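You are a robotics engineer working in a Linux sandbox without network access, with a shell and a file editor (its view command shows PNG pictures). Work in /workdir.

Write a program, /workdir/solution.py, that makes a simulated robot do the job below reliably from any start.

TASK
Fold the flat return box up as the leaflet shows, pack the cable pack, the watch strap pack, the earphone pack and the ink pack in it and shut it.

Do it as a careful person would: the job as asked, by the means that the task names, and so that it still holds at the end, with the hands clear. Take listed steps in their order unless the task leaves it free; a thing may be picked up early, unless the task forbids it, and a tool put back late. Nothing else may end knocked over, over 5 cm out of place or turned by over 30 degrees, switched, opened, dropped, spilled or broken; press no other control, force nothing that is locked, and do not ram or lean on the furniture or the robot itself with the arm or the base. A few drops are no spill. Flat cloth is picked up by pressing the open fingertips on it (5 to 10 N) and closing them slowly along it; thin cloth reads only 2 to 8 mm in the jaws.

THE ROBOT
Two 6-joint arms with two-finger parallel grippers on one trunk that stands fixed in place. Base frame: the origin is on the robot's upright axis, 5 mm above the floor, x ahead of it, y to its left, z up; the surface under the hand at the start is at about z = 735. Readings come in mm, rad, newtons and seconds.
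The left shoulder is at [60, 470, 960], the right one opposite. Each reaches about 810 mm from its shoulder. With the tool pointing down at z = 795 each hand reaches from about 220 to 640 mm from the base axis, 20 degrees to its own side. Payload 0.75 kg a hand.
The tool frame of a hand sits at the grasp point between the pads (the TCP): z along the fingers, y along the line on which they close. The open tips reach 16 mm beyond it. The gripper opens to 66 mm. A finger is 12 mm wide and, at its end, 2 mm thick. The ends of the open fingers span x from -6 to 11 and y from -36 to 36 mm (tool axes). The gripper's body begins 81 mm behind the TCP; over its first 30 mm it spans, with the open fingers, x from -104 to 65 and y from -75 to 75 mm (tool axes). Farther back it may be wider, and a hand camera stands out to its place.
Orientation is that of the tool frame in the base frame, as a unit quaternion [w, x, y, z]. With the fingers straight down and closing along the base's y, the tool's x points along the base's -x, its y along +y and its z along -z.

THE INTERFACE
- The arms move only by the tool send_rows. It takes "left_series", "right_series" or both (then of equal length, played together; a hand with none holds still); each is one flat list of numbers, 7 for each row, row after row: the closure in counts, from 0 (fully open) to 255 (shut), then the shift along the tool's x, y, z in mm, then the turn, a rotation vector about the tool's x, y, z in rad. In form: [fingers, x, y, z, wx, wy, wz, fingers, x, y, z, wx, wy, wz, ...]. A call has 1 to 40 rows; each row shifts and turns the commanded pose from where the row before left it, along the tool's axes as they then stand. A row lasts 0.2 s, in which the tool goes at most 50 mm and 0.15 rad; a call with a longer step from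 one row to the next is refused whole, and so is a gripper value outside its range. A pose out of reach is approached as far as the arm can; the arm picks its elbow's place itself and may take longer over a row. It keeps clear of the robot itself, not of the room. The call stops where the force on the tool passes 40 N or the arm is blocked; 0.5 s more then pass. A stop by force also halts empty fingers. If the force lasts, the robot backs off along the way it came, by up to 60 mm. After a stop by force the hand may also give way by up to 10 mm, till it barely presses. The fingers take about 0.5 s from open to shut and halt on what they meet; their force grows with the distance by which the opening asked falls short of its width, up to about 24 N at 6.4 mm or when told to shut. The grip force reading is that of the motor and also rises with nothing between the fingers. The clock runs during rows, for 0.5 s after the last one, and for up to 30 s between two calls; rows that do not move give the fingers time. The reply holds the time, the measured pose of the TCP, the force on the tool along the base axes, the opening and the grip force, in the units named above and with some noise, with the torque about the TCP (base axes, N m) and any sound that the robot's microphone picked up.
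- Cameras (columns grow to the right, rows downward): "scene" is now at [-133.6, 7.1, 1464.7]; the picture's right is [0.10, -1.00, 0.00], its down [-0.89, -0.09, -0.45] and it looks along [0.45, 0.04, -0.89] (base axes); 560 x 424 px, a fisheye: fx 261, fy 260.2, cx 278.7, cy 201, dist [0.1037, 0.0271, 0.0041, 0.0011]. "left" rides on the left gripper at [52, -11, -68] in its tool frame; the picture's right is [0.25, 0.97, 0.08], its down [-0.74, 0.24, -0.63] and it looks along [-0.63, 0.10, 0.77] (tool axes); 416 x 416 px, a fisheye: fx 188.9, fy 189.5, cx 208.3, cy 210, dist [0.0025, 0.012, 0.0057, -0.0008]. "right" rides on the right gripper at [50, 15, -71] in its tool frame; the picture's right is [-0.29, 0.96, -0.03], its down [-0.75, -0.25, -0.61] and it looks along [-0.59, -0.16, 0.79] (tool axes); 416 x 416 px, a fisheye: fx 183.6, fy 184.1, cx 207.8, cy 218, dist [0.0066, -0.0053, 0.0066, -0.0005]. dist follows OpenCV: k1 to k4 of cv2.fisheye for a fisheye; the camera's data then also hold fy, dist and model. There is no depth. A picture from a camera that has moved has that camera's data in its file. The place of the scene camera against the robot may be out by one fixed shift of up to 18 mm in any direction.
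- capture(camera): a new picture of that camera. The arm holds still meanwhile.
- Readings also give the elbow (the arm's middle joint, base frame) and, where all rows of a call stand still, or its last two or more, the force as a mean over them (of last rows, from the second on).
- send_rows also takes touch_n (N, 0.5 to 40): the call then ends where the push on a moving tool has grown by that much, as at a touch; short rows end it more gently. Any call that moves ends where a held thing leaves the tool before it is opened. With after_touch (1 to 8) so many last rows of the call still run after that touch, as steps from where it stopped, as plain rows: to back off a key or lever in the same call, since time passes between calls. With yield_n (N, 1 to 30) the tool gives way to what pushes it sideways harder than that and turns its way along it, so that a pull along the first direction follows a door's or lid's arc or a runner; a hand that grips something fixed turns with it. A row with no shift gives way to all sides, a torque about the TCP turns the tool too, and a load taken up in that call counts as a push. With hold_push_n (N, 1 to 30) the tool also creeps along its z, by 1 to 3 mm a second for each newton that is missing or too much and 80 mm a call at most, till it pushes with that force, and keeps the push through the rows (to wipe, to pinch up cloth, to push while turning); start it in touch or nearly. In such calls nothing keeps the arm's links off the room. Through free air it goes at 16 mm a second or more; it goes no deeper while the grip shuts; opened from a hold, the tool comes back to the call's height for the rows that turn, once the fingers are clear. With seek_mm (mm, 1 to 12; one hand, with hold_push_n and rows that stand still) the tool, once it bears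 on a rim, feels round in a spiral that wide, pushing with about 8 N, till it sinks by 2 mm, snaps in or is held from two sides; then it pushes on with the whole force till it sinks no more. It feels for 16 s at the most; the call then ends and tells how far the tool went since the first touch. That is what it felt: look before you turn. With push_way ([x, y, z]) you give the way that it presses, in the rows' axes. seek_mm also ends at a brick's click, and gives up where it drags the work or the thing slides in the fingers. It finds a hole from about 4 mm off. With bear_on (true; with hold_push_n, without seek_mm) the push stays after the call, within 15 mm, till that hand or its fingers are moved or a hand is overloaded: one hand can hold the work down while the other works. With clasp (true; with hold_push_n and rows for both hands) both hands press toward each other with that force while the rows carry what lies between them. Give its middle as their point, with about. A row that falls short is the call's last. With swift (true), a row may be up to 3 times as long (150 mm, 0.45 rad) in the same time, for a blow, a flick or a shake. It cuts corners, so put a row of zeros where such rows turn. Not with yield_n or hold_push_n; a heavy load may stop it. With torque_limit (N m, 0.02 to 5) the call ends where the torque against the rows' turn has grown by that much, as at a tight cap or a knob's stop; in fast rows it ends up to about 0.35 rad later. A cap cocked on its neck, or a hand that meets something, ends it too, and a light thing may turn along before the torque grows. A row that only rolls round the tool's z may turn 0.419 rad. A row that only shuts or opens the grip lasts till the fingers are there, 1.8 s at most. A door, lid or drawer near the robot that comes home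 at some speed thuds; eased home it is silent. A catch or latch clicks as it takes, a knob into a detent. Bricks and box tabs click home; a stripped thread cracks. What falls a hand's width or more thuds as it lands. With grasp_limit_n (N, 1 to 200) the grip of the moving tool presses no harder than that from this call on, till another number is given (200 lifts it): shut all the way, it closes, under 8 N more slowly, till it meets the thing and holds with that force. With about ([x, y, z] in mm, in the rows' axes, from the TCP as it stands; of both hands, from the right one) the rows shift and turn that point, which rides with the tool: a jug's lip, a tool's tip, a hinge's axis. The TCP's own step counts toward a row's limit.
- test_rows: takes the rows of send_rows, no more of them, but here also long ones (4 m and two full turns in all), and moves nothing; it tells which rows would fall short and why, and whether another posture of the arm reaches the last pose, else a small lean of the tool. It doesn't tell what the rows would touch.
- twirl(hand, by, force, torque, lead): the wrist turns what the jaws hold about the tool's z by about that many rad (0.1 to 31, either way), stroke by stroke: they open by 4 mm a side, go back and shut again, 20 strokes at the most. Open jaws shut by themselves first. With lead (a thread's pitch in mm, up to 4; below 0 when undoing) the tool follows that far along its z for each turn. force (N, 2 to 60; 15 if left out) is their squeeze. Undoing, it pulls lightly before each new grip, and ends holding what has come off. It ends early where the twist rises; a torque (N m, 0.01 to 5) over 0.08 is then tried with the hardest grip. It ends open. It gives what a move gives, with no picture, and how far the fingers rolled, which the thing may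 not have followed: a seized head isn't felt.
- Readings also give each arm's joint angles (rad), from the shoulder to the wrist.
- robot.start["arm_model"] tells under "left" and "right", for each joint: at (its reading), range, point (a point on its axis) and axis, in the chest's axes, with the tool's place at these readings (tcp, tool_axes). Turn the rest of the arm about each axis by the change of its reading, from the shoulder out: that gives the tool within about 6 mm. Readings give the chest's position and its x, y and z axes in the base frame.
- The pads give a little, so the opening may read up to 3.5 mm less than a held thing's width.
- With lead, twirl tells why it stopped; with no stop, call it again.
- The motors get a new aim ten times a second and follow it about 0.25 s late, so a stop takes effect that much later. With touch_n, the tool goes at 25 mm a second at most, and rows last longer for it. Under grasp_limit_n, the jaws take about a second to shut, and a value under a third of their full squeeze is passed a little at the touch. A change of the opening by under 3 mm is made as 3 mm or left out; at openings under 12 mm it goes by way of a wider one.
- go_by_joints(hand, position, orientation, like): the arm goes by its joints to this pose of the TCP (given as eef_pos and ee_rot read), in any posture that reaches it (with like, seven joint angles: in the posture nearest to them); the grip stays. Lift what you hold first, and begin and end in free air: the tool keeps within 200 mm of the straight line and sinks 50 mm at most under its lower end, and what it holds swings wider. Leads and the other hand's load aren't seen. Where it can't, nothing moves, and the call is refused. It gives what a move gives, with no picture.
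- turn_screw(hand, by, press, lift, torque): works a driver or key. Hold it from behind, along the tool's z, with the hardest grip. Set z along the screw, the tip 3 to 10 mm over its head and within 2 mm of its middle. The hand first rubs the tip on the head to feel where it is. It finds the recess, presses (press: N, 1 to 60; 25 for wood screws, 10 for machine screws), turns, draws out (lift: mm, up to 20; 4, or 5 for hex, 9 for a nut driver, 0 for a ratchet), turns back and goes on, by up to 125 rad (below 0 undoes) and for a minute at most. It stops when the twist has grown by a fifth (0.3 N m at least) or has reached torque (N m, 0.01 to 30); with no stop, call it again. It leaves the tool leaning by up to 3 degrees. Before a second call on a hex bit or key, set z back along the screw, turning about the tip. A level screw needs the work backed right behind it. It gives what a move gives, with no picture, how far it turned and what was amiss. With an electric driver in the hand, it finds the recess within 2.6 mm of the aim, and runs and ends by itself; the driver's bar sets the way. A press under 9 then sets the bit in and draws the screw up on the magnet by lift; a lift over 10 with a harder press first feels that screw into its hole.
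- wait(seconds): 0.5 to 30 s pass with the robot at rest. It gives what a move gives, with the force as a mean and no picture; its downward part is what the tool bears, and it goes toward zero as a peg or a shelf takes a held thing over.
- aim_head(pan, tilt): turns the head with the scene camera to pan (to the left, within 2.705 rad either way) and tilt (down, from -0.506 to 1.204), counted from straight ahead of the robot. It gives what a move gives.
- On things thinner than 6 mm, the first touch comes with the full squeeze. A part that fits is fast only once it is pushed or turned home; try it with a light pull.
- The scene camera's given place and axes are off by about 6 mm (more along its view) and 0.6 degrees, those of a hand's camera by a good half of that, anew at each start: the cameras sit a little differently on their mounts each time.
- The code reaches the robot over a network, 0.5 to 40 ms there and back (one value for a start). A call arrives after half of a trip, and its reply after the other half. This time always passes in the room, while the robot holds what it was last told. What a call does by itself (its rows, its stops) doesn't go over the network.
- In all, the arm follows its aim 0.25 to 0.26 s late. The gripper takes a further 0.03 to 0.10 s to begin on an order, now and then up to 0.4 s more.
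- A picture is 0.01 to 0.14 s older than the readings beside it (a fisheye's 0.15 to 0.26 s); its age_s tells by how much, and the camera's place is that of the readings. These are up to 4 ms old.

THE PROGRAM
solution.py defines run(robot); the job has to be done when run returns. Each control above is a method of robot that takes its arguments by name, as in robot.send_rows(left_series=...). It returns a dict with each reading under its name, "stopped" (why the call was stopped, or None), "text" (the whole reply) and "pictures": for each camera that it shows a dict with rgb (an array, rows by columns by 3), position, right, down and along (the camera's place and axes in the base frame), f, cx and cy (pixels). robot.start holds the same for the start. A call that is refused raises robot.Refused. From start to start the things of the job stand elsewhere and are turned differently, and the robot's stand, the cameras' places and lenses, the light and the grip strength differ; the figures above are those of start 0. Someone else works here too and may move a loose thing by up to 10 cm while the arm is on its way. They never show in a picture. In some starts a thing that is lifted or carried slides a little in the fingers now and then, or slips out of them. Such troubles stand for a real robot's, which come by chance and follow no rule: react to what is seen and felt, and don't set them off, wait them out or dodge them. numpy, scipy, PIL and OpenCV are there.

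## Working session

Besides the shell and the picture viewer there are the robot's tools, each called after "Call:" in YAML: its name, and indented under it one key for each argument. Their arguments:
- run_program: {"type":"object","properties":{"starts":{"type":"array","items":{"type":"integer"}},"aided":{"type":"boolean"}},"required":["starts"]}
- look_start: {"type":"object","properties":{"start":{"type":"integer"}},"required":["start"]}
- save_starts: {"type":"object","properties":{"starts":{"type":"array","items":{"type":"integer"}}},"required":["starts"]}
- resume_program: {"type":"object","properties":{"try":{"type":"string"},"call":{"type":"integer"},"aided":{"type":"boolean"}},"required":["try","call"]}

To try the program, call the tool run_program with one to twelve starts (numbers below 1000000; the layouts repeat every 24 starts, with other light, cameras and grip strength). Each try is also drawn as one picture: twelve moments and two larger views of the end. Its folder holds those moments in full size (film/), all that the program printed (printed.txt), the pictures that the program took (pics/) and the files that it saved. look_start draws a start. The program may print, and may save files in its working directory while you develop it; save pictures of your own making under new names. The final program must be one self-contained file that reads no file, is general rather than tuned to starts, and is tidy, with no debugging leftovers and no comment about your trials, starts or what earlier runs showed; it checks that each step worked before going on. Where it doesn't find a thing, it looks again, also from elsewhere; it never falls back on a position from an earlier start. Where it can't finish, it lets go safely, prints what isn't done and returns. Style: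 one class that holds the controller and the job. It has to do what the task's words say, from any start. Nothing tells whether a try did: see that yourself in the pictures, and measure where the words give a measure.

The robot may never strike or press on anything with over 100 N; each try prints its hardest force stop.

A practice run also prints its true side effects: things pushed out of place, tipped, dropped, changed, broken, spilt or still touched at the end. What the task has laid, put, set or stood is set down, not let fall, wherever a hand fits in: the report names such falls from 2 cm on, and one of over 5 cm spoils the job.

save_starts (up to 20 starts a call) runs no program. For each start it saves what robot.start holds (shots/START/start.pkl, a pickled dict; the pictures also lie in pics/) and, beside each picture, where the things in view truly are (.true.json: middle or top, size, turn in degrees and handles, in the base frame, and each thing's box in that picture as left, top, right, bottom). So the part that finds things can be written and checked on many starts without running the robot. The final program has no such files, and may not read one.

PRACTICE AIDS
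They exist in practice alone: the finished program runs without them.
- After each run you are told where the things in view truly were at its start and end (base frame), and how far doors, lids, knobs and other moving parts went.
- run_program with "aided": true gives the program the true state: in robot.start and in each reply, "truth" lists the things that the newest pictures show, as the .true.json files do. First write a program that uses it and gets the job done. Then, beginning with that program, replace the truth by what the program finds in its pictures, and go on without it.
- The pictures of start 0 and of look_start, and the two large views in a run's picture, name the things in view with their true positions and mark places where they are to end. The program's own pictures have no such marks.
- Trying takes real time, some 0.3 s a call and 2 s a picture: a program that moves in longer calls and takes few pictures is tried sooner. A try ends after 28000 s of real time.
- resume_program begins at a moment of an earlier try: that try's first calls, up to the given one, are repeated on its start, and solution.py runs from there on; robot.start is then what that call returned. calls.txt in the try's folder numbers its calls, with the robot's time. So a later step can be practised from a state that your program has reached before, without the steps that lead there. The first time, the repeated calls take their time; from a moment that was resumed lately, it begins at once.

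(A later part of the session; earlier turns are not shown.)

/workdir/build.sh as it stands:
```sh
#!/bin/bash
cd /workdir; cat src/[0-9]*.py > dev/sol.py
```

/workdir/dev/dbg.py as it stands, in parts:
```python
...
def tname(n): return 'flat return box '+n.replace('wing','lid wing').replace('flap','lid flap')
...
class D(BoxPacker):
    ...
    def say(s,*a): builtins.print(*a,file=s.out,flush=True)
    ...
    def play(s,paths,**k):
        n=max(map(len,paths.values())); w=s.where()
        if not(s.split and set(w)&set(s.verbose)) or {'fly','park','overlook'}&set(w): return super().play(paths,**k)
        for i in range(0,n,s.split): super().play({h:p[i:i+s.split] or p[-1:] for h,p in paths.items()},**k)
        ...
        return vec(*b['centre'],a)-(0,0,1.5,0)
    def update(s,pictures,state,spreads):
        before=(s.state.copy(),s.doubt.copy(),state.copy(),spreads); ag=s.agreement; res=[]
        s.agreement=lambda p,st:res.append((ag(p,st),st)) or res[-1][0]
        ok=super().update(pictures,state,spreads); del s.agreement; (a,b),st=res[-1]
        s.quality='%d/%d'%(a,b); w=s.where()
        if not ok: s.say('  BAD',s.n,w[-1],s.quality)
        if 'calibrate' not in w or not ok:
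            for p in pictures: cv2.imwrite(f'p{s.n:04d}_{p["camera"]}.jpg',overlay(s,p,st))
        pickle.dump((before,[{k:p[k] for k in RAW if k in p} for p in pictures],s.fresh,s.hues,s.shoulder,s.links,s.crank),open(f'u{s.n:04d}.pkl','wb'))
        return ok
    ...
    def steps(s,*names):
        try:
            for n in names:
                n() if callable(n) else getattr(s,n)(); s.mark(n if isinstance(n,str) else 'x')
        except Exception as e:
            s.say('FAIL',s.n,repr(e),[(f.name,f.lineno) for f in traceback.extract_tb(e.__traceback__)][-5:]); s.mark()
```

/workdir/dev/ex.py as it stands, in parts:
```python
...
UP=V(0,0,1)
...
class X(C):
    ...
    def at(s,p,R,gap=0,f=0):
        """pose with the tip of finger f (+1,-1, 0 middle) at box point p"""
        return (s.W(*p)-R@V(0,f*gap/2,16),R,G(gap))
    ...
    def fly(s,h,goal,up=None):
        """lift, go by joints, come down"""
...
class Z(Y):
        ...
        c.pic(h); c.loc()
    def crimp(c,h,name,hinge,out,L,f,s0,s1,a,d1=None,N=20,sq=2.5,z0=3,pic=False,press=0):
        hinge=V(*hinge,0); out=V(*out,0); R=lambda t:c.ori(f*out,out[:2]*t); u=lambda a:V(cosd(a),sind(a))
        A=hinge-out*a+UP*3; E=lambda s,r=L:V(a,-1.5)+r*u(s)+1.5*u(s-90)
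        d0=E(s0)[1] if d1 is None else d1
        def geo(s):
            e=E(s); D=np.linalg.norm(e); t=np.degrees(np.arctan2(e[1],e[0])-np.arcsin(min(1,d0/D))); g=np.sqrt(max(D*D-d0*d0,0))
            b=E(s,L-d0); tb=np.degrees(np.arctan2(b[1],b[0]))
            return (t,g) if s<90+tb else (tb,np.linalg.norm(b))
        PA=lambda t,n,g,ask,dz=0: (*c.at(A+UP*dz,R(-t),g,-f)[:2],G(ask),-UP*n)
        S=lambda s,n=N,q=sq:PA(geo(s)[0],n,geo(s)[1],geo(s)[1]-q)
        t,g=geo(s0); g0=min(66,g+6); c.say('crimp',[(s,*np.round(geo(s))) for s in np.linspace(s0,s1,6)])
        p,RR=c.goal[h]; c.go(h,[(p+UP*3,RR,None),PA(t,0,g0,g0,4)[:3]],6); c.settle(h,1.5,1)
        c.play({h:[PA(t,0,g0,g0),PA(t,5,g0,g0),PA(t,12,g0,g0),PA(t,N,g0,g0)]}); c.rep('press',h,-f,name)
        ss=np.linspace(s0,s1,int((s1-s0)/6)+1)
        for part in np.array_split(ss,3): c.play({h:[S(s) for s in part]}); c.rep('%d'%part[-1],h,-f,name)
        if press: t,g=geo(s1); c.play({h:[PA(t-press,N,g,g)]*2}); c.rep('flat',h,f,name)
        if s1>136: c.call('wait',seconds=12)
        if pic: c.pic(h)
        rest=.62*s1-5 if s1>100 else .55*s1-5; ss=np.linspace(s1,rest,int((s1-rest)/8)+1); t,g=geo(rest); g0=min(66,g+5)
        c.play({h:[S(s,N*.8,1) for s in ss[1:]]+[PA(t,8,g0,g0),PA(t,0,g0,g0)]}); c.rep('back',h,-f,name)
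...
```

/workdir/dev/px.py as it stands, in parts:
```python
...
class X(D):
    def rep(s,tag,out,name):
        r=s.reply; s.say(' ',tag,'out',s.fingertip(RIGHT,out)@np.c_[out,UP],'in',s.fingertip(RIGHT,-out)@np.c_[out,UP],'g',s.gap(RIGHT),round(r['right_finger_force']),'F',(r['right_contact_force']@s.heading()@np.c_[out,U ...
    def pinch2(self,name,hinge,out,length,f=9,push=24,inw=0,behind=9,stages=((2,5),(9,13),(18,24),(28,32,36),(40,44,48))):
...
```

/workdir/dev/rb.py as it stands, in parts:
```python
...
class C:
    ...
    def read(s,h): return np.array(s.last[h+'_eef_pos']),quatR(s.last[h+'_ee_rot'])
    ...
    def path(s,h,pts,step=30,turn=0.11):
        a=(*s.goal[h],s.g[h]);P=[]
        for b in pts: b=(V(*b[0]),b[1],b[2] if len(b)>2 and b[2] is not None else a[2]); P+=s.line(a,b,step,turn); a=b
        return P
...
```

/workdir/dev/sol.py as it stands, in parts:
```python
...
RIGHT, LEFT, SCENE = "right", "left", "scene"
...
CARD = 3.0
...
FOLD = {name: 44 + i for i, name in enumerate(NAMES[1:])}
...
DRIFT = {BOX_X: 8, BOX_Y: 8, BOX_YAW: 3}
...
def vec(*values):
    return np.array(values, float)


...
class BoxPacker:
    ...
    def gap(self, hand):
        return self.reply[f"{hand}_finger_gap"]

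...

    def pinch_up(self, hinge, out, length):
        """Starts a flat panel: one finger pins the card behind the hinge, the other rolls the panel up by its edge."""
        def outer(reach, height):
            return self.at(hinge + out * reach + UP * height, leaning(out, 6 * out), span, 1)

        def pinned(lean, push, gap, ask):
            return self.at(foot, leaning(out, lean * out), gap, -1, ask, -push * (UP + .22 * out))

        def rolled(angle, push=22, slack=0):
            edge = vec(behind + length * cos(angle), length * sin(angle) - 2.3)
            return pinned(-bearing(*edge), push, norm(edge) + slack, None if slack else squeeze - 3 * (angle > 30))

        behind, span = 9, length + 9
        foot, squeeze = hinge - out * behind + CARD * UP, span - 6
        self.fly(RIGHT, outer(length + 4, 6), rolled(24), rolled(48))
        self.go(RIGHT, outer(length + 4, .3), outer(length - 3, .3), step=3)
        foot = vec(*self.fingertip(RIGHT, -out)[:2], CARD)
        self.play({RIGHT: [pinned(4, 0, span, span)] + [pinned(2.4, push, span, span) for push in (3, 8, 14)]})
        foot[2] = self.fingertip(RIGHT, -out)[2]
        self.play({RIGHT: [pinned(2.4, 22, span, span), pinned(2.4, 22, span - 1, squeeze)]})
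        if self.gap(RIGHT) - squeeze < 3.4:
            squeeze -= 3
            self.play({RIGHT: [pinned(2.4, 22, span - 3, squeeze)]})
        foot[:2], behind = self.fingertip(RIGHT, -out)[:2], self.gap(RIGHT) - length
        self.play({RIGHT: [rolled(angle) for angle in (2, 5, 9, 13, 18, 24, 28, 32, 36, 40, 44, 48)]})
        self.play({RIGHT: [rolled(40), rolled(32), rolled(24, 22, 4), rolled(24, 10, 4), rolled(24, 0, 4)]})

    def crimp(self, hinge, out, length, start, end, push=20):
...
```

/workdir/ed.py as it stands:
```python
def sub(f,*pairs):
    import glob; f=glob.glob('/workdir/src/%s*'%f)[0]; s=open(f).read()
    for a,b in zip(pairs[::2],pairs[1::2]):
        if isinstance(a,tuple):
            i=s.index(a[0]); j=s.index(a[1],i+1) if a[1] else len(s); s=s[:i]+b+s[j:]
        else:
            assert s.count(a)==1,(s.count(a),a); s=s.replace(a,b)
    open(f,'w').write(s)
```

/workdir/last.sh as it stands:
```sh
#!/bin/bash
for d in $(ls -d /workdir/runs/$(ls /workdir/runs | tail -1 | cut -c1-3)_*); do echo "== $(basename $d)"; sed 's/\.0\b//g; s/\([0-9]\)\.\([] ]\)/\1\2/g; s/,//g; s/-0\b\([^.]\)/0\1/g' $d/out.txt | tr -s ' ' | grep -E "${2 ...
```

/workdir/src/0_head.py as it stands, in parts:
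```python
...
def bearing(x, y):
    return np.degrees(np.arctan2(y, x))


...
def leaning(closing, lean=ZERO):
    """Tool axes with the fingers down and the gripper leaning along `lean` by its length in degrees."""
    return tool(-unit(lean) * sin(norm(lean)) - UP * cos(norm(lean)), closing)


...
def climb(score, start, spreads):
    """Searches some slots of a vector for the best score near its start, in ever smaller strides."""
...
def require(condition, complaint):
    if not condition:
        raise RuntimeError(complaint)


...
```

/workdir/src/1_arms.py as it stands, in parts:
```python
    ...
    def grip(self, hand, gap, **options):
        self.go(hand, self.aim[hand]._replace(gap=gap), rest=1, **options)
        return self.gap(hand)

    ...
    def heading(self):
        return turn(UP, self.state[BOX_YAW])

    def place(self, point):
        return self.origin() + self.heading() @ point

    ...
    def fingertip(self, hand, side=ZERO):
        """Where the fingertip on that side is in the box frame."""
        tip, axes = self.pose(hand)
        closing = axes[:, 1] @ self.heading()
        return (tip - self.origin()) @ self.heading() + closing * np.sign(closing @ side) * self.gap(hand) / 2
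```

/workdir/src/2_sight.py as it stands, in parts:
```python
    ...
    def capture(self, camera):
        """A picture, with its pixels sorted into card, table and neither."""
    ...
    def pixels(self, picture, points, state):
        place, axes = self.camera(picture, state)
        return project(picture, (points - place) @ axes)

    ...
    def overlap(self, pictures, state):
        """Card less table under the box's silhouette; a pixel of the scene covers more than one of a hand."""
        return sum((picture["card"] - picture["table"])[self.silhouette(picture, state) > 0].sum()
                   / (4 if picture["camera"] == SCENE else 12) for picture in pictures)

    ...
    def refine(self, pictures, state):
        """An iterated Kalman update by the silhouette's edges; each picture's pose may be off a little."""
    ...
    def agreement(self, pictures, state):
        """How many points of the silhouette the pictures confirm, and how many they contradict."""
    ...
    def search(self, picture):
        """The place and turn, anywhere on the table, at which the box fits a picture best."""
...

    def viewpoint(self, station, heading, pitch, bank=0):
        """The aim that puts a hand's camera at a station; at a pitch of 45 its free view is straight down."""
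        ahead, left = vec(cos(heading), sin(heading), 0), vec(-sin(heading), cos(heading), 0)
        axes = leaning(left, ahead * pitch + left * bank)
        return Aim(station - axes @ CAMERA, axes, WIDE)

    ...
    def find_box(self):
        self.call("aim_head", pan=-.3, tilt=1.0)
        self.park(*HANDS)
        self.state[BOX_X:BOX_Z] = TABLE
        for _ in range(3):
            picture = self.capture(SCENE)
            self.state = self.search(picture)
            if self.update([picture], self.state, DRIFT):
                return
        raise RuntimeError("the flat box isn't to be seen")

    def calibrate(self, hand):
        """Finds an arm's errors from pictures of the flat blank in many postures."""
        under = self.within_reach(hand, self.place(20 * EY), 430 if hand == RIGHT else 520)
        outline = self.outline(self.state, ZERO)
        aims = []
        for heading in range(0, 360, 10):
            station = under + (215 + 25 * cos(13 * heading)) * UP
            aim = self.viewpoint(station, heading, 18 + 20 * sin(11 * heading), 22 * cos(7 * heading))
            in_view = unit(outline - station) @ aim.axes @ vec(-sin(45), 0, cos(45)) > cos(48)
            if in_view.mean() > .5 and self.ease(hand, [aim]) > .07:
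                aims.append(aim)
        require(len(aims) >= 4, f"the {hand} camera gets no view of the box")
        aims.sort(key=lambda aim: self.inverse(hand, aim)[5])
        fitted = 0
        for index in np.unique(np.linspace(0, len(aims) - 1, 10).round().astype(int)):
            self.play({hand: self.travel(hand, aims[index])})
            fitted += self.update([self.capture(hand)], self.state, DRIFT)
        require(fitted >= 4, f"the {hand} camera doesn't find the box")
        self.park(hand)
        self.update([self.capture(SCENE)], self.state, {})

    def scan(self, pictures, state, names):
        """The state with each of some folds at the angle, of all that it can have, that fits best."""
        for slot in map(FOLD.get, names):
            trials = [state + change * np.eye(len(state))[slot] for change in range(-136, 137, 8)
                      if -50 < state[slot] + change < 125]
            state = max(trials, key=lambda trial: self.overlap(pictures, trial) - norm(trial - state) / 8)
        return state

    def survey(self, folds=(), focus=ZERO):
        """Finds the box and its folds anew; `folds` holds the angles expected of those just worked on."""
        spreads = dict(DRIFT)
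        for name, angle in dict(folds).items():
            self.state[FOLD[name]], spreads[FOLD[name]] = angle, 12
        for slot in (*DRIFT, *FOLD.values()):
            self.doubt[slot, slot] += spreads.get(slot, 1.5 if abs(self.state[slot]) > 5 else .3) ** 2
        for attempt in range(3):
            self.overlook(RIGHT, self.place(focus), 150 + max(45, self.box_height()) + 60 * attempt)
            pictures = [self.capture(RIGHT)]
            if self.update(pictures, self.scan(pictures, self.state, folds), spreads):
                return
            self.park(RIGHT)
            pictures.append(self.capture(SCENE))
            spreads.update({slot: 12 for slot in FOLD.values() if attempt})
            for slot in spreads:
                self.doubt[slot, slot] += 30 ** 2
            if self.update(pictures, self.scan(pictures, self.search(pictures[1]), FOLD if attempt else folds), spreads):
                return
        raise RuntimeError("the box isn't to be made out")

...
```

Call:
resume_program:
  try: "086_start10"
  call: 122
  aided: true

```text
start 10: the program ran to its end; ended at 279 s after 32 calls; force stops 0; side effects: goods tray was pushed out of place; picture: runs/091_start10/film.png
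truly, at the start (base frame, mm): flat return box middle [336.0, -281.0, 734.0], turned -57.0 degrees; cable pack middle [353.0, 91.0, 745.0], turned 114.0 degrees; flat return box inside top [337.0, -280.0, 736.0], turned -57.0 degrees; watch strap pack middle [392.0, 7.0, 746.0], turned 148.0 degrees; earphone pack middle [290.0, 37.0, 746.0], turned -76.0 degrees; ink pack middle [322.0, -28.0, 746.0], turned -178.0 degrees; flat return box right side middle [395.0, -373.0, 734.0], turned to 0.0 degrees (shut 90.0, open 0.0); flat return box right front ear middle [315.0, -424.0, 734.0], turned to -0.0 degrees (shut 90.0, open 0.0); goods tray middle [339.0, 31.0, 739.0], turned -66.0 degrees; flat return box right back ear middle [471.0, -323.0, 734.0], turned to 0.0 degrees (shut 90.0, open 0.0); flat return box front wall middle [258.0, -331.0, 734.0], turned to -0.0 degrees (shut 90.0, open 0.0); flat return box wall top middle [237.0, -345.0, 734.0], turned to -0.0 degrees (shut 90.0, open 0.0); flat return box back wall middle [413.0, -231.0, 734.0], turned to -0.0 degrees (shut 90.0, open 0.0); flat return box inner wall middle [215.0, -359.0, 734.0], turned to 0.0 degrees (shut 90.0, open 0.0); flat return box right lid wing middle [541.0, -266.0, 734.0], turned to 0.0 degrees (shut 90.0, open 0.0); flat return box left side middle [277.0, -189.0, 734.0], turned to 0.0 degrees (shut 90.0, open 0.0)
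truly, at the end (base frame, mm): flat return box middle [342.0, -301.0, 734.0], turned -89.0 degrees; cable pack middle [342.0, 217.0, 745.0], turned 113.0 degrees; flat return box inside top [343.0, -301.0, 736.0], turned -89.0 degrees; watch strap pack middle [378.0, 133.0, 746.0], turned 146.0 degrees; earphone pack middle [277.0, 165.0, 746.0], turned -78.0 degrees; ink pack middle [308.0, 100.0, 746.0], turned -180.0 degrees; flat return box front wall middle [250.0, -302.0, 734.0], turned to 0.1 degrees (shut 90.0, open 0.0); flat return box wall top middle [224.0, -302.0, 734.0], turned to -0.0 degrees (shut 90.0, open 0.0); flat return box right side middle [343.0, -389.0, 757.0], turned to 85.5 degrees (shut 90.0, open 0.0); flat return box left side middle [340.0, -192.0, 734.0], turned to 0.0 degrees (shut 90.0, open 0.0); flat return box right front ear middle [249.0, -393.0, 756.0], turned to -5.5 degrees (shut 90.0, open 0.0); flat return box left front ear middle [246.0, -193.0, 734.0], turned to 0.1 degrees (shut 90.0, open 0.0); flat return box inner wall middle [199.0, -303.0, 734.0], turned to -0.0 degrees (shut 90.0, open 0.0); flat return box back wall middle [433.0, -300.0, 734.0], turned to -0.0 degrees (shut 90.0, open 0.0); flat return box right back ear middle [434.0, -391.0, 756.0], turned to -6.0 degrees (shut 90.0, open 0.0); flat return box left back ear middle [431.0, -191.0, 734.0], turned to 0.2 degrees (shut 90.0, open 0.0)
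truly, parts that move: flat return box right side turns from 90 (shut) to 0 (open) degrees: 0 at the start, 0 to 85.9 on the way, 85.5 at the end; flat return box right front ear turns from 90 (shut) to 0 (open) degrees: -0 at the start, -5.5 to -0 on the way, -5.5 at the end; flat return box right back ear turns from 90 (shut) to 0 (open) degrees: 0 at the start, -6 to 0 on the way, -6 at the end; flat return box front wall turns from 90 (shut) to 0 (open) degrees: -0 at the start, -0 to 0.1 on the way, 0.1 at the end; flat return box wall top turns from 90 (shut) to 0 (open) degrees: -0 at the start, -0 to -0 on the way, -0 at the end; flat return box back wall turns from 90 (shut) to 0 (open) degrees: -0 at the start, -0 to -0 on the way, -0 at the end; flat return box inner wall turns from 90 (shut) to 0 (open) degrees: 0 at the start, 0 to 0 on the way, -0 at the end; flat return box right lid wing turns from 90 (shut) to 0 (open) degrees: 0 at the start, 0 to 0 on the way, 0 at the end
```

```bash
cd /workdir; ./last.sh 60
```

```text
== 091_start10
pinch 5 24 0 16
 table out [137.7 -1.5] in [77.7 4.7] g 60.3 0 F [0 17] T 0.47 ls0
 press out [131.5 -0.4] in [71 1.6] g 60.6 0 F [ 3 18] T -0.61 ls0
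 sq out [130.1 -1.2] in [70.8 1.5] g 59.4 6 F [-1 22] T -0.45 ls-0
 4 out [129.8 1.7] in [70.6 1.7] g 59.2 5 F [ 6 13] T -0.48 ls3
 8 out [129.5 5 ] in [70.6 1.8] g 59 6 F [ 6 12] T -0.55 ls8
 12 out [128.9 8.3] in [70.4 2.1] g 58.9 4 F [ 6 13] T -0.57 ls12
 14 out [128.6 9.6] in [70.2 1.7] g 58.9 4 F [ 5 15] T -0.59 ls13
 16 out [115 8.3] in [71.7 1.9] g 43.8 0 F [ 1 16] T -0.38 ls0
 18 out [103.9 6.8] in [75 1.8] g 29.3 1 F [-3 15] T -0.29 ls0
139 252s [ 335 -297 -90] e -1 0 0 152/0
pinch 12 24 0.1 16
 table out [137.7 -1.3] in [77.5 4.8] g 60.5 0 F [ 0 16] T 0.41 ls0
 press out [131.6 -0.7] in [71.1 1.8] g 60.5 0 F [ 3 18] T -0.54 ls0
 sq out [130.7 -1.4] in [71.3 1.6] g 59.5 10 F [ 3 24] T -0.58 ls-0
 4 out [130.7 1.5] in [71.2 1.7] g 59.5 10 F [ 6 16] T -0.60 ls4
 8 out [130.5 4.6] in [71.2 1.8] g 59.4 10 F [ 7 14] T -0.58 ls8
 12 out [128.3 7.5] in [70.9 2 ] g 57.6 10 F [ 7 15] T -0.59 ls10
 14 out [112.4 6.3] in [71.6 1.7] g 41.1 0 F [ 1 18] T -0.47 ls0
154 279s [ 336 -303 -90] e -1 0 0 150/0
MARK 154 x 279
```

```bash
cd /workdir; cat > solution.py <<'E'
import sys; sys.path.insert(0,'/workdir/dev')
from px import *
class Y(X):
    ims=[]
    def rep(s,tag,out,name):
        p=s.capture(RIGHT); r=s.reply; t=s.fresh[tname(name)]; a=t['now']; o=s.fingertip(RIGHT,out); i=s.fingertip(RIGHT,-out)
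        px=s.pixels(p,s.place(o),s.state); 
        if len(s.ims)==3: cv2.imwrite('full.png',cv2.resize(p['rgb'][:,:,::-1],None,fx=2,fy=2))
        s.ims.append(cv2.resize(cv2.getRectSubPix(p['rgb'][:,:,::-1].copy(),(60,60),tuple(map(float,px))),None,fx=5,fy=5,interpolation=cv2.INTER_CUBIC))
        s.say(' ',tag,'out',o,'in',i,'g',s.gap(RIGHT),round(r['right_finger_force']),'F',(r['right_contact_force']@s.heading()).round(),'T',(100*(r['right_wrist_torque']@s.heading())).round(),a,'rel %.1f'%(o[2]-45*sin(a)),t['pivot'])
def run(robot):
    c=Y(robot,('086_start10',122))
    def go():
        for f,push,inw,b in ((12,24,.1,16),):
            if c.pinch2('left side',-EX*SIDE_X,-EX,45,f,push,inw,b,stages=[(2,4),(6,8)]+[(a,) for a in range(9,24)]+[(24,27,30),(33,36,39),(42,45,48)])>4: break
    c.steps(go)
    ims=c.ims[:2]+c.ims[2:][-10:]; ims+=[ims[0]*0]*(12-len(ims)); cv2.imwrite('crops.png',np.vstack([np.hstack(ims[i:i+4]) for i in (0,4,8)]))
E
```

```text
(no output)
```

Call:
resume_program:
  try: "086_start10"
  call: 122
  aided: true

```text
start 10: the program ran to its end; ended at 263 s after 42 calls; force stops 0; side effects: goods tray was pushed out of place; picture: runs/092_start10/film.png
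truly, at the start (base frame, mm): flat return box middle [336.0, -281.0, 734.0], turned -57.0 degrees; cable pack middle [353.0, 91.0, 745.0], turned 114.0 degrees; flat return box inside top [337.0, -280.0, 736.0], turned -57.0 degrees; watch strap pack middle [392.0, 7.0, 746.0], turned 148.0 degrees; earphone pack middle [290.0, 37.0, 746.0], turned -76.0 degrees; ink pack middle [322.0, -28.0, 746.0], turned -178.0 degrees; flat return box right side middle [395.0, -373.0, 734.0], turned to 0.0 degrees (shut 90.0, open 0.0); flat return box right front ear middle [315.0, -424.0, 734.0], turned to -0.0 degrees (shut 90.0, open 0.0); goods tray middle [339.0, 31.0, 739.0], turned -66.0 degrees; flat return box right back ear middle [471.0, -323.0, 734.0], turned to 0.0 degrees (shut 90.0, open 0.0); flat return box front wall middle [258.0, -331.0, 734.0], turned to -0.0 degrees (shut 90.0, open 0.0); flat return box wall top middle [237.0, -345.0, 734.0], turned to -0.0 degrees (shut 90.0, open 0.0); flat return box back wall middle [413.0, -231.0, 734.0], turned to -0.0 degrees (shut 90.0, open 0.0); flat return box inner wall middle [215.0, -359.0, 734.0], turned to 0.0 degrees (shut 90.0, open 0.0); flat return box right lid wing middle [541.0, -266.0, 734.0], turned to 0.0 degrees (shut 90.0, open 0.0); flat return box left side middle [277.0, -189.0, 734.0], turned to 0.0 degrees (shut 90.0, open 0.0)
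truly, at the end (base frame, mm): flat return box middle [341.0, -303.0, 734.0], turned -90.0 degrees; cable pack middle [342.0, 217.0, 745.0], turned 113.0 degrees; flat return box inside top [342.0, -303.0, 736.0], turned -90.0 degrees; watch strap pack middle [378.0, 133.0, 746.0], turned 146.0 degrees; earphone pack middle [277.0, 165.0, 746.0], turned -78.0 degrees; ink pack middle [308.0, 100.0, 746.0], turned -180.0 degrees; flat return box front wall middle [249.0, -303.0, 734.0], turned to 0.1 degrees (shut 90.0, open 0.0); flat return box wall top middle [223.0, -304.0, 734.0], turned to -0.0 degrees (shut 90.0, open 0.0); flat return box right side middle [341.0, -391.0, 757.0], turned to 85.7 degrees (shut 90.0, open 0.0); flat return box left side middle [340.0, -194.0, 735.0], turned to 2.3 degrees (shut 90.0, open 0.0); flat return box left front ear middle [246.0, -194.0, 735.0], turned to 0.1 degrees (shut 90.0, open 0.0); flat return box right front ear middle [247.0, -394.0, 756.0], turned to -5.5 degrees (shut 90.0, open 0.0); flat return box inner wall middle [197.0, -304.0, 734.0], turned to -0.0 degrees (shut 90.0, open 0.0); flat return box back wall middle [432.0, -302.0, 734.0], turned to 0.0 degrees (shut 90.0, open 0.0); flat return box left back ear middle [431.0, -193.0, 735.0], turned to 0.2 degrees (shut 90.0, open 0.0); flat return box right back ear middle [432.0, -393.0, 756.0], turned to -6.0 degrees (shut 90.0, open 0.0)
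truly, parts that move: flat return box right side turns from 90 (shut) to 0 (open) degrees: 0 at the start, 0 to 85.9 on the way, 85.7 at the end; flat return box right front ear turns from 90 (shut) to 0 (open) degrees: -0 at the start, -5.5 to -0 on the way, -5.5 at the end; flat return box right back ear turns from 90 (shut) to 0 (open) degrees: 0 at the start, -6 to 0 on the way, -6 at the end; flat return box front wall turns from 90 (shut) to 0 (open) degrees: -0 at the start, -0 to 0.1 on the way, 0.1 at the end; flat return box wall top turns from 90 (shut) to 0 (open) degrees: -0 at the start, -0 to -0 on the way, -0 at the end; flat return box back wall turns from 90 (shut) to 0 (open) degrees: -0 at the start, -0 to -0 on the way, 0 at the end; flat return box inner wall turns from 90 (shut) to 0 (open) degrees: 0 at the start, 0 to 0 on the way, -0 at the end; flat return box right lid wing turns from 90 (shut) to 0 (open) degrees: 0 at the start, 0 to 0 on the way, 0 at the end
```

```bash
cd /workdir; ./last.sh 60
```

```text
== 092_start10
pinch 12 24 0.1 16
 table out [-137.7 0.9 -1.5] in [-77.7 0.9 4.7] g 60.3 0 F [ 0 3 17] T [-5 47 -1] 0 rel -1.5 [342 -209 734]
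 press out [-131.3 2.8 -0.7] in [-70.8 3.5 1.6] g 60.5 0 F [-4 2 18] T [-23 -61 -2] 0 rel -0.7 [341 -210 734]
 sq out [-128.6 1.7 -1.5] in [-70 2.2 1.4] g 58.7 10 F [-3 3 22] T [ -1 -35 11] 0 rel -1.5 [340 -211 734]
 4 out [-126.8 0.8 1.6] in [-69 1.6 1.9] g 57.8 10 F [-7 4 14] T [-14 -46 1] 3.3 rel -1 [340 -213 734]
 8 out [-125.9 0.4 4.6] in [-68.4 1.3 1.7] g 57.6 10 F [-7 2 12] T [-12 -29 -6] 7.4 rel -1.2 [339 -214 734]
 9 out [-125.7 0.4 5.1] in [-68.4 1.3 1.8] g 57.4 10 F [-8 4 15] T [-14 -58 -1] 7.8 rel -1 [339 -214 734]
 10 out [-125.8 0.5 6 ] in [-68.6 1.3 1.8] g 57.4 10 F [-4 2 17] T [ -1 -54 0] 9.1 rel -1.1 [339 -214 734]
 11 out [-125.6 0.4 6.7] in [-68.5 1.3 1.7] g 57.4 9 F [-6 1 17] T [-17 -61 2] 10 rel -1.1 [339 -214 734]
 12 out [-125.5 0.3 7.1] in [-68.4 1.2 1.7] g 57.4 10 F [-7 3 15] T [-11 -58 -4] 10.6 rel -1.2 [339 -214 734]
 13 out [-125.1 0.3 8.5] in [-68.2 1.1 2 ] g 57.3 10 F [-5 1 17] T [ -3 -51 -3] 11.8 rel -0.7 [339 -214 734]
 14 out [-125 0.2 9 ] in [-68.4 1.1 1.9] g 57.1 10 F [-6 2 18] T [-10 -61 -4] 12.8 rel -0.9 [339 -214 734]
 15 out [-125 0.2 9.9] in [-68.4 1.1 2 ] g 57.1 10 F [-5 3 14] T [ -1 -39 0] 13.6 rel -0.7 [339 -214 734]
 16 out [-124.5 0.3 10.4] in [-68.1 1.2 1.9] g 57 10 F [-8 3 15] T [-26 -48 0] 14.5 rel -0.9 [339 -214 734]
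 17 out [-124.4 0.4 10.9] in [-68.2 1.3 1.9] g 57 10 F [-5 3 17] T [-15 -61 0] 15 rel -0.7 [339 -214 734]
 18 out [-124.1 0.2 11.8] in [-68.2 1.2 1.8] g 56.8 10 F [-6 2 14] T [-21 -51 -3] 16.3 rel -0.9 [339 -214 734]
 19 out [-124 0.3 13 ] in [-68.5 1.2 2 ] g 56.6 10 F [-3 1 15] T [ -4 -50 -6] 17.5 rel -0.6 [339 -214 734]
 20 out [-110.3 0.3 10.1] in [-69.3 0.9 1.9] g 41.9 0 F [-1 0 17] T [-17 -34 1] 2.3 rel 8.3 [339 -213 734]
164 262s [ 335 -304 -90] e -1 1 0 151/1
MARK 164 x 262
```

View /workdir/runs/092_start10/crops.png

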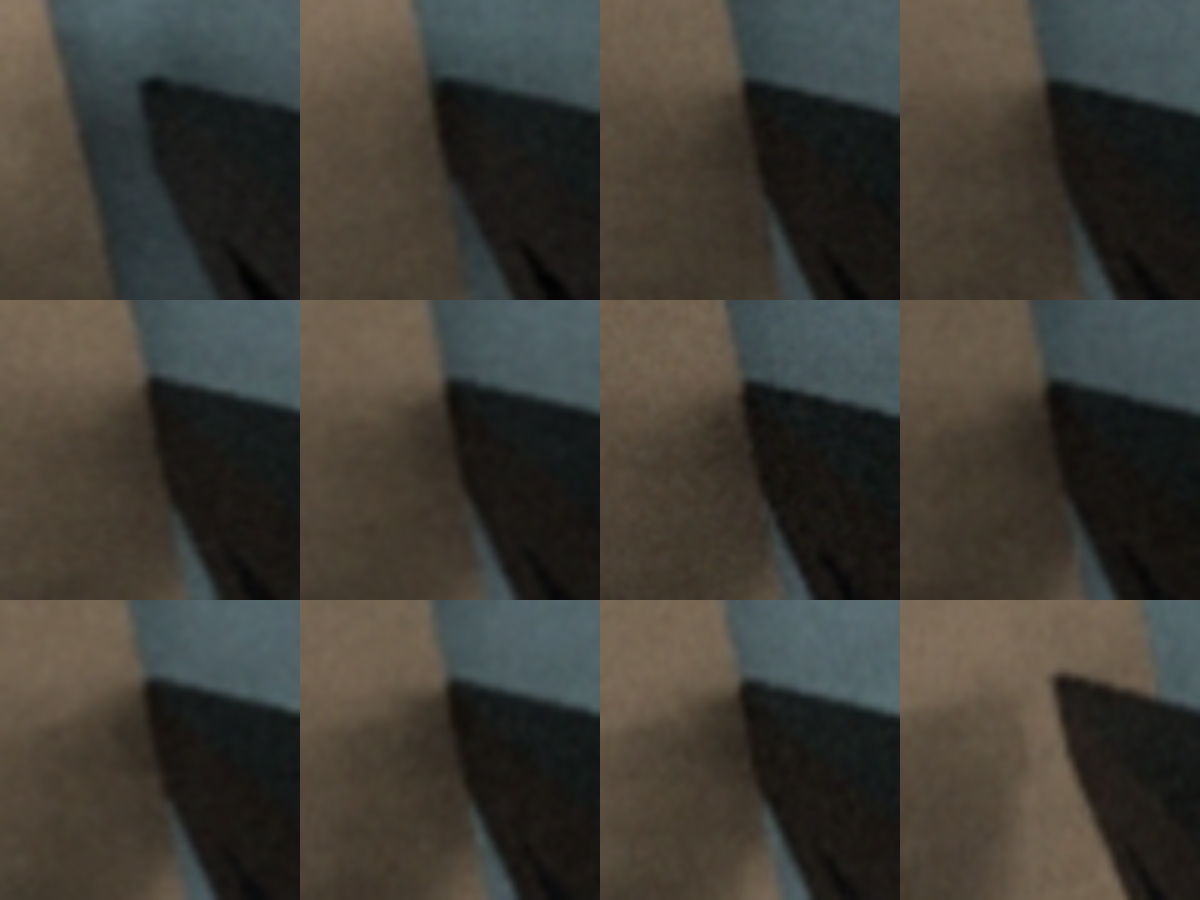

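```bash
cd /workdir; cat > solution.py <<'E'
import sys; sys.path.insert(0,'/workdir/dev')
from px import *
def run(robot):
    c=X(robot,('086_start10',122))
    def go():
        for f,push,inw,b in ((10,24,.1,5),(14,26,.1,5),(7,24,.1,4)):
            if c.pinch2('left side',-EX*SIDE_X,-EX,45,f,push,inw,b,stages=[(2,4,6,8),(10,12)]+[(a-1,a) for a in range(14,24,2)]+[(24,27,30),(33,36,39),(42,45,48)])>4: break
    c.steps(go)
E
```

```text
(no output)
```

Call:
resume_program:
  try: "086_start10"
  call: 122
  aided: true

```text
start 10: the program ran to its end; ended at 254 s after 18 calls; force stops 1, the hardest at 44 N; side effects: goods tray was pushed out of place; the hand isn't clear of flat box; picture: runs/093_start10/film.png
truly, at the start (base frame, mm): flat return box middle [336.0, -281.0, 734.0], turned -57.0 degrees; cable pack middle [353.0, 91.0, 745.0], turned 114.0 degrees; flat return box inside top [337.0, -280.0, 736.0], turned -57.0 degrees; watch strap pack middle [392.0, 7.0, 746.0], turned 148.0 degrees; earphone pack middle [290.0, 37.0, 746.0], turned -76.0 degrees; ink pack middle [322.0, -28.0, 746.0], turned -178.0 degrees; flat return box right side middle [395.0, -373.0, 734.0], turned to 0.0 degrees (shut 90.0, open 0.0); flat return box right front ear middle [315.0, -424.0, 734.0], turned to -0.0 degrees (shut 90.0, open 0.0); goods tray middle [339.0, 31.0, 739.0], turned -66.0 degrees; flat return box right back ear middle [471.0, -323.0, 734.0], turned to 0.0 degrees (shut 90.0, open 0.0); flat return box front wall middle [258.0, -331.0, 734.0], turned to -0.0 degrees (shut 90.0, open 0.0); flat return box wall top middle [237.0, -345.0, 734.0], turned to -0.0 degrees (shut 90.0, open 0.0); flat return box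 back wall middle [413.0, -231.0, 734.0], turned to -0.0 degrees (shut 90.0, open 0.0); flat return box inner wall middle [215.0, -359.0, 734.0], turned to 0.0 degrees (shut 90.0, open 0.0); flat return box right lid wing middle [541.0, -266.0, 734.0], turned to 0.0 degrees (shut 90.0, open 0.0); flat return box left side middle [277.0, -189.0, 734.0], turned to 0.0 degrees (shut 90.0, open 0.0)
truly, at the end (base frame, mm): flat return box middle [340.0, -299.0, 734.0], turned -90.0 degrees; cable pack middle [342.0, 217.0, 745.0], turned 113.0 degrees; flat return box inside top [342.0, -299.0, 736.0], turned -90.0 degrees; watch strap pack middle [378.0, 133.0, 746.0], turned 146.0 degrees; earphone pack middle [277.0, 165.0, 746.0], turned -78.0 degrees; ink pack middle [308.0, 100.0, 746.0], turned -180.0 degrees; flat return box left side middle [340.0, -190.0, 740.0], turned to 14.1 degrees (shut 90.0, open 0.0); flat return box left back ear middle [431.0, -190.0, 740.0], turned to 0.2 degrees (shut 90.0, open 0.0); flat return box left front ear middle [246.0, -191.0, 740.0], turned to 0.1 degrees (shut 90.0, open 0.0); flat return box back wall middle [432.0, -299.0, 734.0], turned to 0.0 degrees (shut 90.0, open 0.0); flat return box front wall middle [248.0, -299.0, 734.0], turned to 0.3 degrees (shut 90.0, open 0.0); flat return box right side middle [340.0, -387.0, 757.0], turned to 85.6 degrees (shut 90.0, open 0.0); flat return box left lid wing middle [521.0, -200.0, 734.0], turned to 0.1 degrees (shut 90.0, open 0.0); flat return box lid middle [518.0, -298.0, 734.0], turned to -0.1 degrees (shut 90.0, open 0.0); flat return box right front ear middle [246.0, -390.0, 756.0], turned to -5.5 degrees (shut 90.0, open 0.0); flat return box right lid wing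 middle [521.0, -397.0, 734.0], turned to 0.0 degrees (shut 90.0, open 0.0)
truly, parts that move: flat return box right side turns from 90 (shut) to 0 (open) degrees: 0 at the start, 0 to 85.9 on the way, 85.6 at the end; flat return box right front ear turns from 90 (shut) to 0 (open) degrees: -0 at the start, -5.5 to -0 on the way, -5.5 at the end; flat return box right back ear turns from 90 (shut) to 0 (open) degrees: 0 at the start, -6 to 0 on the way, -6 at the end; flat return box front wall turns from 90 (shut) to 0 (open) degrees: -0 at the start, -0 to 0.3 on the way, 0.3 at the end; flat return box wall top turns from 90 (shut) to 0 (open) degrees: -0 at the start, -0 to -0 on the way, -0 at the end; flat return box back wall turns from 90 (shut) to 0 (open) degrees: -0 at the start, -0 to -0 on the way, 0 at the end; flat return box inner wall turns from 90 (shut) to 0 (open) degrees: 0 at the start, 0 to 0 on the way, -0 at the end; flat return box right lid wing turns from 90 (shut) to 0 (open) degrees: 0 at the start, 0 to 0 on the way, 0 at the end
```

```bash
cd /workdir; ./last.sh 60
```

```text
== 093_start10
pinch 10 24 0.1 5
 table out [137.9 -1.3] in [88.7 3.6] g 49.4 0 F [ 0 19] T 0.36 ls0
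 press out [131.3 -0.3] in [82 1.6] g 49.4 0 F [ 5 18] T -0.51 ls0
 sq out [130.1 -1.5] in [82 1.5] g 48.2 10 F [ 2 23] T -0.41 ls-0
 8 out [129 4.3] in [81.2 1.7] g 47.8 9 F [ 7 14] T -0.47 ls7
 12 out [126.9 7.2] in [80.3 1.7] g 46.9 9 F [ 6 15] T -0.47 ls10
 14 out [126.5 8.7] in [80.3 1.8] g 46.7 9 F [ 6 15] T -0.50 ls12
 16 out [126.1 10.4] in [80.2 1.8] g 46.7 8 F [ 6 16] T -0.56 ls15
 18 out [125.7 11.9] in [80.2 1.8] g 46.6 8 F [ 6 14] T -0.40 ls17
 20 out [125.2 13.5] in [80.1 2 ] g 46.6 8 F [ 6 16] T -0.47 ls19
 22 out [124.8 14.9] in [80.3 1.9] g 46.4 10 F [ 4 17] T -0.47 ls21
 30 out [122.7 20.8] in [80.6 2.1] g 46.1 8 F [ 2 21] T -0.51 ls28
 39 out [119.8 25.5] in [84.3 2.7] g 42.2 8 F [ 7 21] T -0.18 ls35
 48 out [115.7 30.6] in [83.9 2.9] g 42.2 9 F [ 6 22] T -0.28 ls43
 >> 140 stopped in row 2 (right hand): the force on the tool passed its limit at 44 N (the readings are from after the stop)
FAIL 140 RuntimeError('a hand ran into something') [('go' 7) ('pinch2' 30) ('play' 36) ('play' 405) ('require' 222)]
```

```bash
cd /workdir; python - <<'E'
from ed import sub
sub(3,("    def pinch_up","    def crimp"),'''    def pinch_up(self, hinge, out, length):
        """Starts a flat panel: one finger pins the card just behind the hinge, the other rolls the panel up by its edge."""
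        def outer(reach, height, push=0):
            return self.at(hinge + out * reach + UP * height, leaning(out, 7 * out), span, 1, force=-push * UP)

        def pinned(lean, push, gap, ask=None):
            return self.at(foot, leaning(out, lean * out), gap, -1, ask, -push * (UP + .1 * out))

        span, foot = length + 5, hinge
        self.fly(RIGHT, outer(length + 5, 6), pinned(-20, 0, span), pinned(-46, 0, span))
        self.go(RIGHT, outer(length + 5, 0), outer(length + 5, -1, 14), step=3)
        table = self.fingertip(RIGHT, out)[2]
        self.go(RIGHT, outer(length + 4, table + 1), outer(length - 4, table + 1), step=3)
        foot = vec(*self.fingertip(RIGHT, -out)[:2], table + CARD)
        self.play({RIGHT: [pinned(5, 0, span)] + [pinned(2.5, push, span) for push in (3, 8, 14)]})
        foot[2] = self.fingertip(RIGHT, -out)[2]
        level = bearing(span, foot[2] - table)
        self.play({RIGHT: [pinned(level, 22, span, ask) for ask in (span, span, 0, 0)]}, grasp_limit_n=10)
        foot[:2], span = self.fingertip(RIGHT, -out)[:2], self.gap(RIGHT)
        require(span > length - 4, "its edge isn't in the fingers")
        self.play({RIGHT: [pinned(lean, 22, span - 1, 0) for lean in np.linspace(level - 2, -46, 18)]}, holding=span - 12)
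        require(self.gap(RIGHT) > span - 12, "it slipped from the fingers")
        self.play({RIGHT: [pinned(-40, 20, span - 1, 0), pinned(-34, 16, span - 1, 0), pinned(-28, 12, span + 4),
                           pinned(-28, 6, span + 4), pinned(-28, 0, span + 4)]})
        self.grip(RIGHT, span + 4, grasp_limit_n=200)

''')
sub(2,("    def update","    def viewpoint"),'''    def update(self, pictures, guesses, spreads):
        """Fits the estimate to pictures from some guesses, and keeps the best fit if the pictures bear it out."""
        fits = [self.refine(pictures, climb(lambda trial: self.overlap(pictures, trial), guess, spreads)) for guess in guesses]
        scores = [np.dot(self.agreement(pictures, state), (1, -3)) - 3 * rank for rank, (state, _) in enumerate(fits)]
        if max(scores) >= 25:
            self.state, self.doubt = fits[np.argmax(scores)]
        return max(scores) >= 25

''',"self.update([picture], self.state, DRIFT)","self.update([picture], [self.state], DRIFT)",
"self.update([self.capture(hand)], self.state, DRIFT)","self.update([self.capture(hand)], [self.state], DRIFT)",
"self.update([self.capture(SCENE)], self.state, {})","self.update([self.capture(SCENE)], [self.state], {})",
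'''        for slot in map(FOLD.get, names):
            trials''','''        state = climb(lambda trial: self.overlap(pictures, trial), state, DRIFT)
        for slot in map(FOLD.get, names):
            trials''',
"        spreads = dict(DRIFT)\n","        spreads, before = dict(DRIFT), self.state.copy()\n",
"            if self.update(pictures, self.scan(pictures, self.state, folds), spreads):",
"            guesses = [self.state, before, self.scan(pictures, self.state, folds)] if folds else [self.state]\n            if self.update(pictures, guesses, spreads):",
"self.update(pictures, self.scan(pictures, self.search(pictures[1]), FOLD if attempt else folds), spreads)","self.update(pictures, [self.scan(pictures, self.search(pictures[1]), FOLD if attempt else folds)], spreads)")
s=open('dev/dbg.py').read()
s=s.replace("before=(s.state.copy(),s.doubt.copy(),state.copy(),spreads)","before=(s.state.copy(),s.doubt.copy(),np.array(state),spreads)").replace("(a,b),st=res[-1]","(a,b),st=res[np.argmax([r[0][0]-3*r[0][1]-3*i for i,r in enumerate(res)])]")
open('dev/dbg.py','w').write(s)
E
./build.sh; cat > solution.py <<'E'
import sys; sys.path.insert(0,'/workdir/dev')
from dbg import *
def run(robot):
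    c=D(robot); c.verbose=['roll_inner_wall','press_tabs_home','raise_front_wall','bend_inner_wall']; c.watch=['front wall','wall top','inner wall']; c.steps('prepare','fold_sides','fold_front','fold_back')
E
sed -n '/def shift/,$p' dev/ex.py | tail -75 | cut -c1-330
```

```text
def shift(c,h,name,xy,a,floor):
    c.pic(h); T=c.truth()
    if name not in T: c.pic('scene'); T=c.truth()
    t=T[name]; w=min(t['size'][:2]); yaw=t['yaw']+(0 if t['size'][0]<t['size'][1] else 90)
    p=V(*t['centre'][:2],t['foot_top_z'][0]+6+16); R=vert(c,h,p,yaw)
    c.fly(h,(p+UP*20,R,G(w+18)),110); c.settle(h,1.5,1); c.go(h,[(p,R,None)]); c.move(h,p,R,255,wait=2,grasp_limit_n=8); c.say(name,h,w,c.last[h+'_finger_gap'],c.last[h+'_finger_force'])
    p=V(*xy,floor+6+16); R=vert(c,h,p,a); c.fly(h,(p+UP*8,R,255),110)
    if c.last['stopped']: c.say('lost at',c.pose(h)[0]); c.move(h,*c.goal[h],0); return shift(c,h,name,xy,a,floor)
    c.settle(h,1.5,1); c.go(h,[(p,R,None)],3); c.move(h,p,R,G(w+7),wait=2,grasp_limit_n=200); c.go(h,[(p+UP*20,R,None)]); c.lift(h,90)
def packs(c):
    for name,xy in(('cable pack',(-36,24)),('watch strap pack',(36,27)),('earphone pack',(31,-18)),('ink pack',(-31,-20))):
        shift(c,'left',name,(290,-12),0,c.o[2]); c.fly('left',(V(330,300,900),c.goal['left'][1],0))
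        p=c.W(*xy,3); shift(c,'right',name,p[:2],np.degrees(np.arctan2(c.B[1,1],c.B[0,1])),p[2]); c.pic('right'); c.loc(); c.say(c.B.T@(c.truth()[name]['centre']-c.o),c.o); c.fly('right',(V(350,-350,930),c.goal['right'][1],0))
def tuck(c,h,L='left'):
    f=np.sign(tool(-UP,EX)[1,0])*-1
    def P(l,r,t,F): R=c.ori((f,0),(0,t)); p,R,g=c.at(lidpt(90,l,r,-1.5),R); return p,R,G(50),-F*c.B@lidframe(90+l)[1]
    def lam(): t=c.tip(h)-V(0,69,46.7); return 90-np.degrees(np.arctan2(t[2]-1.6,-t[1]))
    RL=c.goal[L][1]; Q=lambda l,e,r,n=2,F=0:(*c.at(flappt(90,l,e,r,-1.5-n),RL),c.B@V(0,F,0))
    c.play({h:[P(68,r,25,4) for r in(46,52,58,64,70)]}); l=lam(); c.rep(l,h,0,BK)
    c.go(L,[c.at((0,-100,42),RL),c.at((0,-100,85),RL),Q(l,70,19,10)[:3]]); c.settle(L,1.5,1); c.rep('at',L,0,BK)
    c.play({L:[Q(l,70,19,6),Q(l,70,19,2)]+[Q(l,e,19,1,(e-70)/5) for e in(78,86,94,103)]}); c.pic('scene'); c.rep('in',L,0,BK); c.mark()
    for A in(np.linspace(l,76,4),np.linspace(76,80,3)): c.play({h:[P(a,70,22,6) for a in A],L:[Q(a,101,19,1,6) for a in A]}); c.pic('scene'); c.rep(lam(),L,0,BK)
    c.go(L,[c.at((0,-90,58),RL)]); c.rep('out',L,0,BK)
    c.play({h:[P(a,70,15,8) for a in(82,85,88,91,91)]}); c.rep('91',h,0,BK)
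    for F in(14,20): c.play({h:[P(91,70,15,F)]*2}); c.rep(F,h,0,BK)
    c.call('wait',seconds=8); c.mark(); c.lift(h,120); c.pic('scene'); c.rep('off',h,0,BK); c.call('wait',seconds=30); c.pic('scene'); c.rep('off',h,0,BK)
def shut(c,h,b0=39,L='left',part=(0,1)):
    f=c.side(h,(0,70,60),V(0,1,0),(0,35)); A=V(0,70,38)
    def P(b,l,r,t,n=0): return c.at(lidpt(b,l,r,-1.5-n),c.ori((0,f),(0,t)),66,-f)
    def Q(l,F=0,Fy=0):
        D=np.array([lidpt(90,l,x,-1.5)-A for x in np.linspace(0,80,321)]); d=D[np.argmin(abs(np.linalg.norm(D,axis=1)-66))]
        return (*c.at(A,c.ori((0,f),(0,np.degrees(np.arctan2(d[2],-d[1])))),66,f),-F*c.B@lidframe(90+l)[1]-c.B@V(0,Fy,0))
    def lam(): t=c.tip(h,-f)-V(0,69,46.7); return 90-np.degrees(np.arctan2(t[2]-1.6,-t[1]))
    if 0 in part:
        c.say(c.solve(h,*P(b0,0,135,55,25)[:2]),c.solve(h,*Q(45)[:2]),c.solve(h,*Q(90)[:2]))
        c.fly(h,P(b0,0,135,55,25),220); c.settle(h,1.5,1)
        for S in([P(b0,0,110,55,14),P(60,0,100,55,4)],[P(75,0,70,55,2)],[P(85,5,56,55,2)],[P(90,33,55,53,1)]):
            c.go(h,S,6); c.pic('scene'); c.rep('',h,-f,BK)
        c.play({h:[Q(l,3) for l in range(42,68,3)]}); c.pic('scene'); c.rep(lam(),h,f,BK); c.mark()
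    RL=c.goal[L][1]; T=lambda l,e,r,n=2,F=0:(*c.at(flappt(90,l,e,r,-1.5-n),RL),c.B@V(0,F,0)); l=lam()
    c.go(L,[c.at((0,-100,42),RL),c.at((0,-100,80),RL),T(l,70,25,10)[:3]]); c.settle(L,1.5,1); c.pic('scene'); c.rep('at',L,0,BK)
    E=(78,86,94,102,110); c.play({L:[T(l,70,25,6),T(l,70,25,2)]+[T(l,e,25,1,(e-70)/4) for e in E],h:[Q(66,3)]*2+[Q(66,3,(e-70)/4) for e in E]}); c.pic('scene'); c.rep('in',L,0,BK); c.rep(lam(),h,f,BK); c.mark()
    for S in(np.linspace(66,72,4),np.linspace(72,77,3)): c.play({h:[Q(a,7,10) for a in S],L:[T(a,108,25,1,10) for a in S]}); c.pic('scene'); c.rep(lam(),L,0,BK)
    c.play({h:[Q(a,14,10) for a in(78,80,81)]}); c.rep(lam(),L,0,BK)
    c.play({L:c.path(L,[c.at((0,-90,58),RL)],8),h:[Q(81,10,3),Q(81,8)]}); c.rep('out',L,0,BK)
    c.play({h:[Q(a,10) for a in(82,85,88,91,91)]}); c.rep('91',h,f,BK)
    for F in(16,22): c.play({h:[Q(92,F)]*2}); c.rep(F,h,f,BK)
    c.call('wait',seconds=8); c.mark(); c.lift(h,120); c.pic('scene'); c.rep('off',h,0,BK); c.call('wait',seconds=30); c.pic('scene'); c.rep('off',h,0,BK)
def tuck(c,h,L='left'):
    f=c.side(h,(0,70,60),V(0,1,0),(0,35)); A=V(0,70.5,38); off={h:V(0,0,0),L:V(0,0,0)}
    def Q(l):
        D=np.array([lidpt(90,l,x,-1.5)-A for x in np.linspace(0,80,321)]); d=D[np.argmin(abs(np.linalg.norm(D,axis=1)-66))]
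        return c.at(A,c.ori((0,f),(0,np.degrees(np.arctan2(d[2],-d[1])))),66,f)
    def lam(): t=c.tip(h,-f)-V(0,69,46.7); return 90-np.degrees(np.arctan2(t[2]-1.6,-t[1]))
    def run(P):
        c.play({k:[(p+off[k],R,g) for p,R,g in S] for k,S in P.items()})
        for k,S in P.items():
            p,R,g=S[-1]; v=V(0,-f*33*(k==h),16); pp,RR=c.pose(k); off[k]=np.clip(off[k]+.7*(p+R@v-pp-RR@v),-15,15)
        c.pic('scene'); c.rep(round(lam()),L,0,BK); c.say('    ',c.tip(h,f),c.tip(h,-f),c.B.T@off[h],c.B.T@off[L])
    run({h:[Q(66)]}); run({h:[Q(66)]}); run({h:[Q(66)]})
    RL=c.goal[L][1]; T=lambda l,e,r,n=2:c.at(flappt(90,l,e,r,-1.5-n),RL); l=lam()
    c.go(L,[c.at((0,-100,42),RL),c.at((0,-100,80),RL),T(l,70,25,10)]); c.settle(L,1.5,1); c.pic('scene'); c.rep('at',L,0,BK)
    run({L:[T(l,70,25,6),T(l,70,25,2)]+[T(l,e,25,1) for e in (78,86,94,102,110)],h:[Q(66)]}); run({L:[T(66,110,25,1)],h:[Q(66)]}); c.mark()
    for S in(np.linspace(68,72,3),np.linspace(73,77,3)): run({h:[Q(a) for a in S],L:[T(a,108,25,1) for a in S]})
    for k in range(3):
        run({h:[Q(a) for a in(79,82)]})
        if lam()>80: break
    c.go(L,[c.at((0,-90,58),RL)]); c.rep('out',L,0,BK)
    run({h:[Q(a) for a in(85,88,91,91)]}); run({h:[Q(93)]})
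    c.call('wait',seconds=8); c.mark(); c.lift(h,120); c.pic('scene'); c.rep('off',h,0,BK); c.call('wait',seconds=30); c.pic('scene'); c.rep('off',h,0,BK)
```

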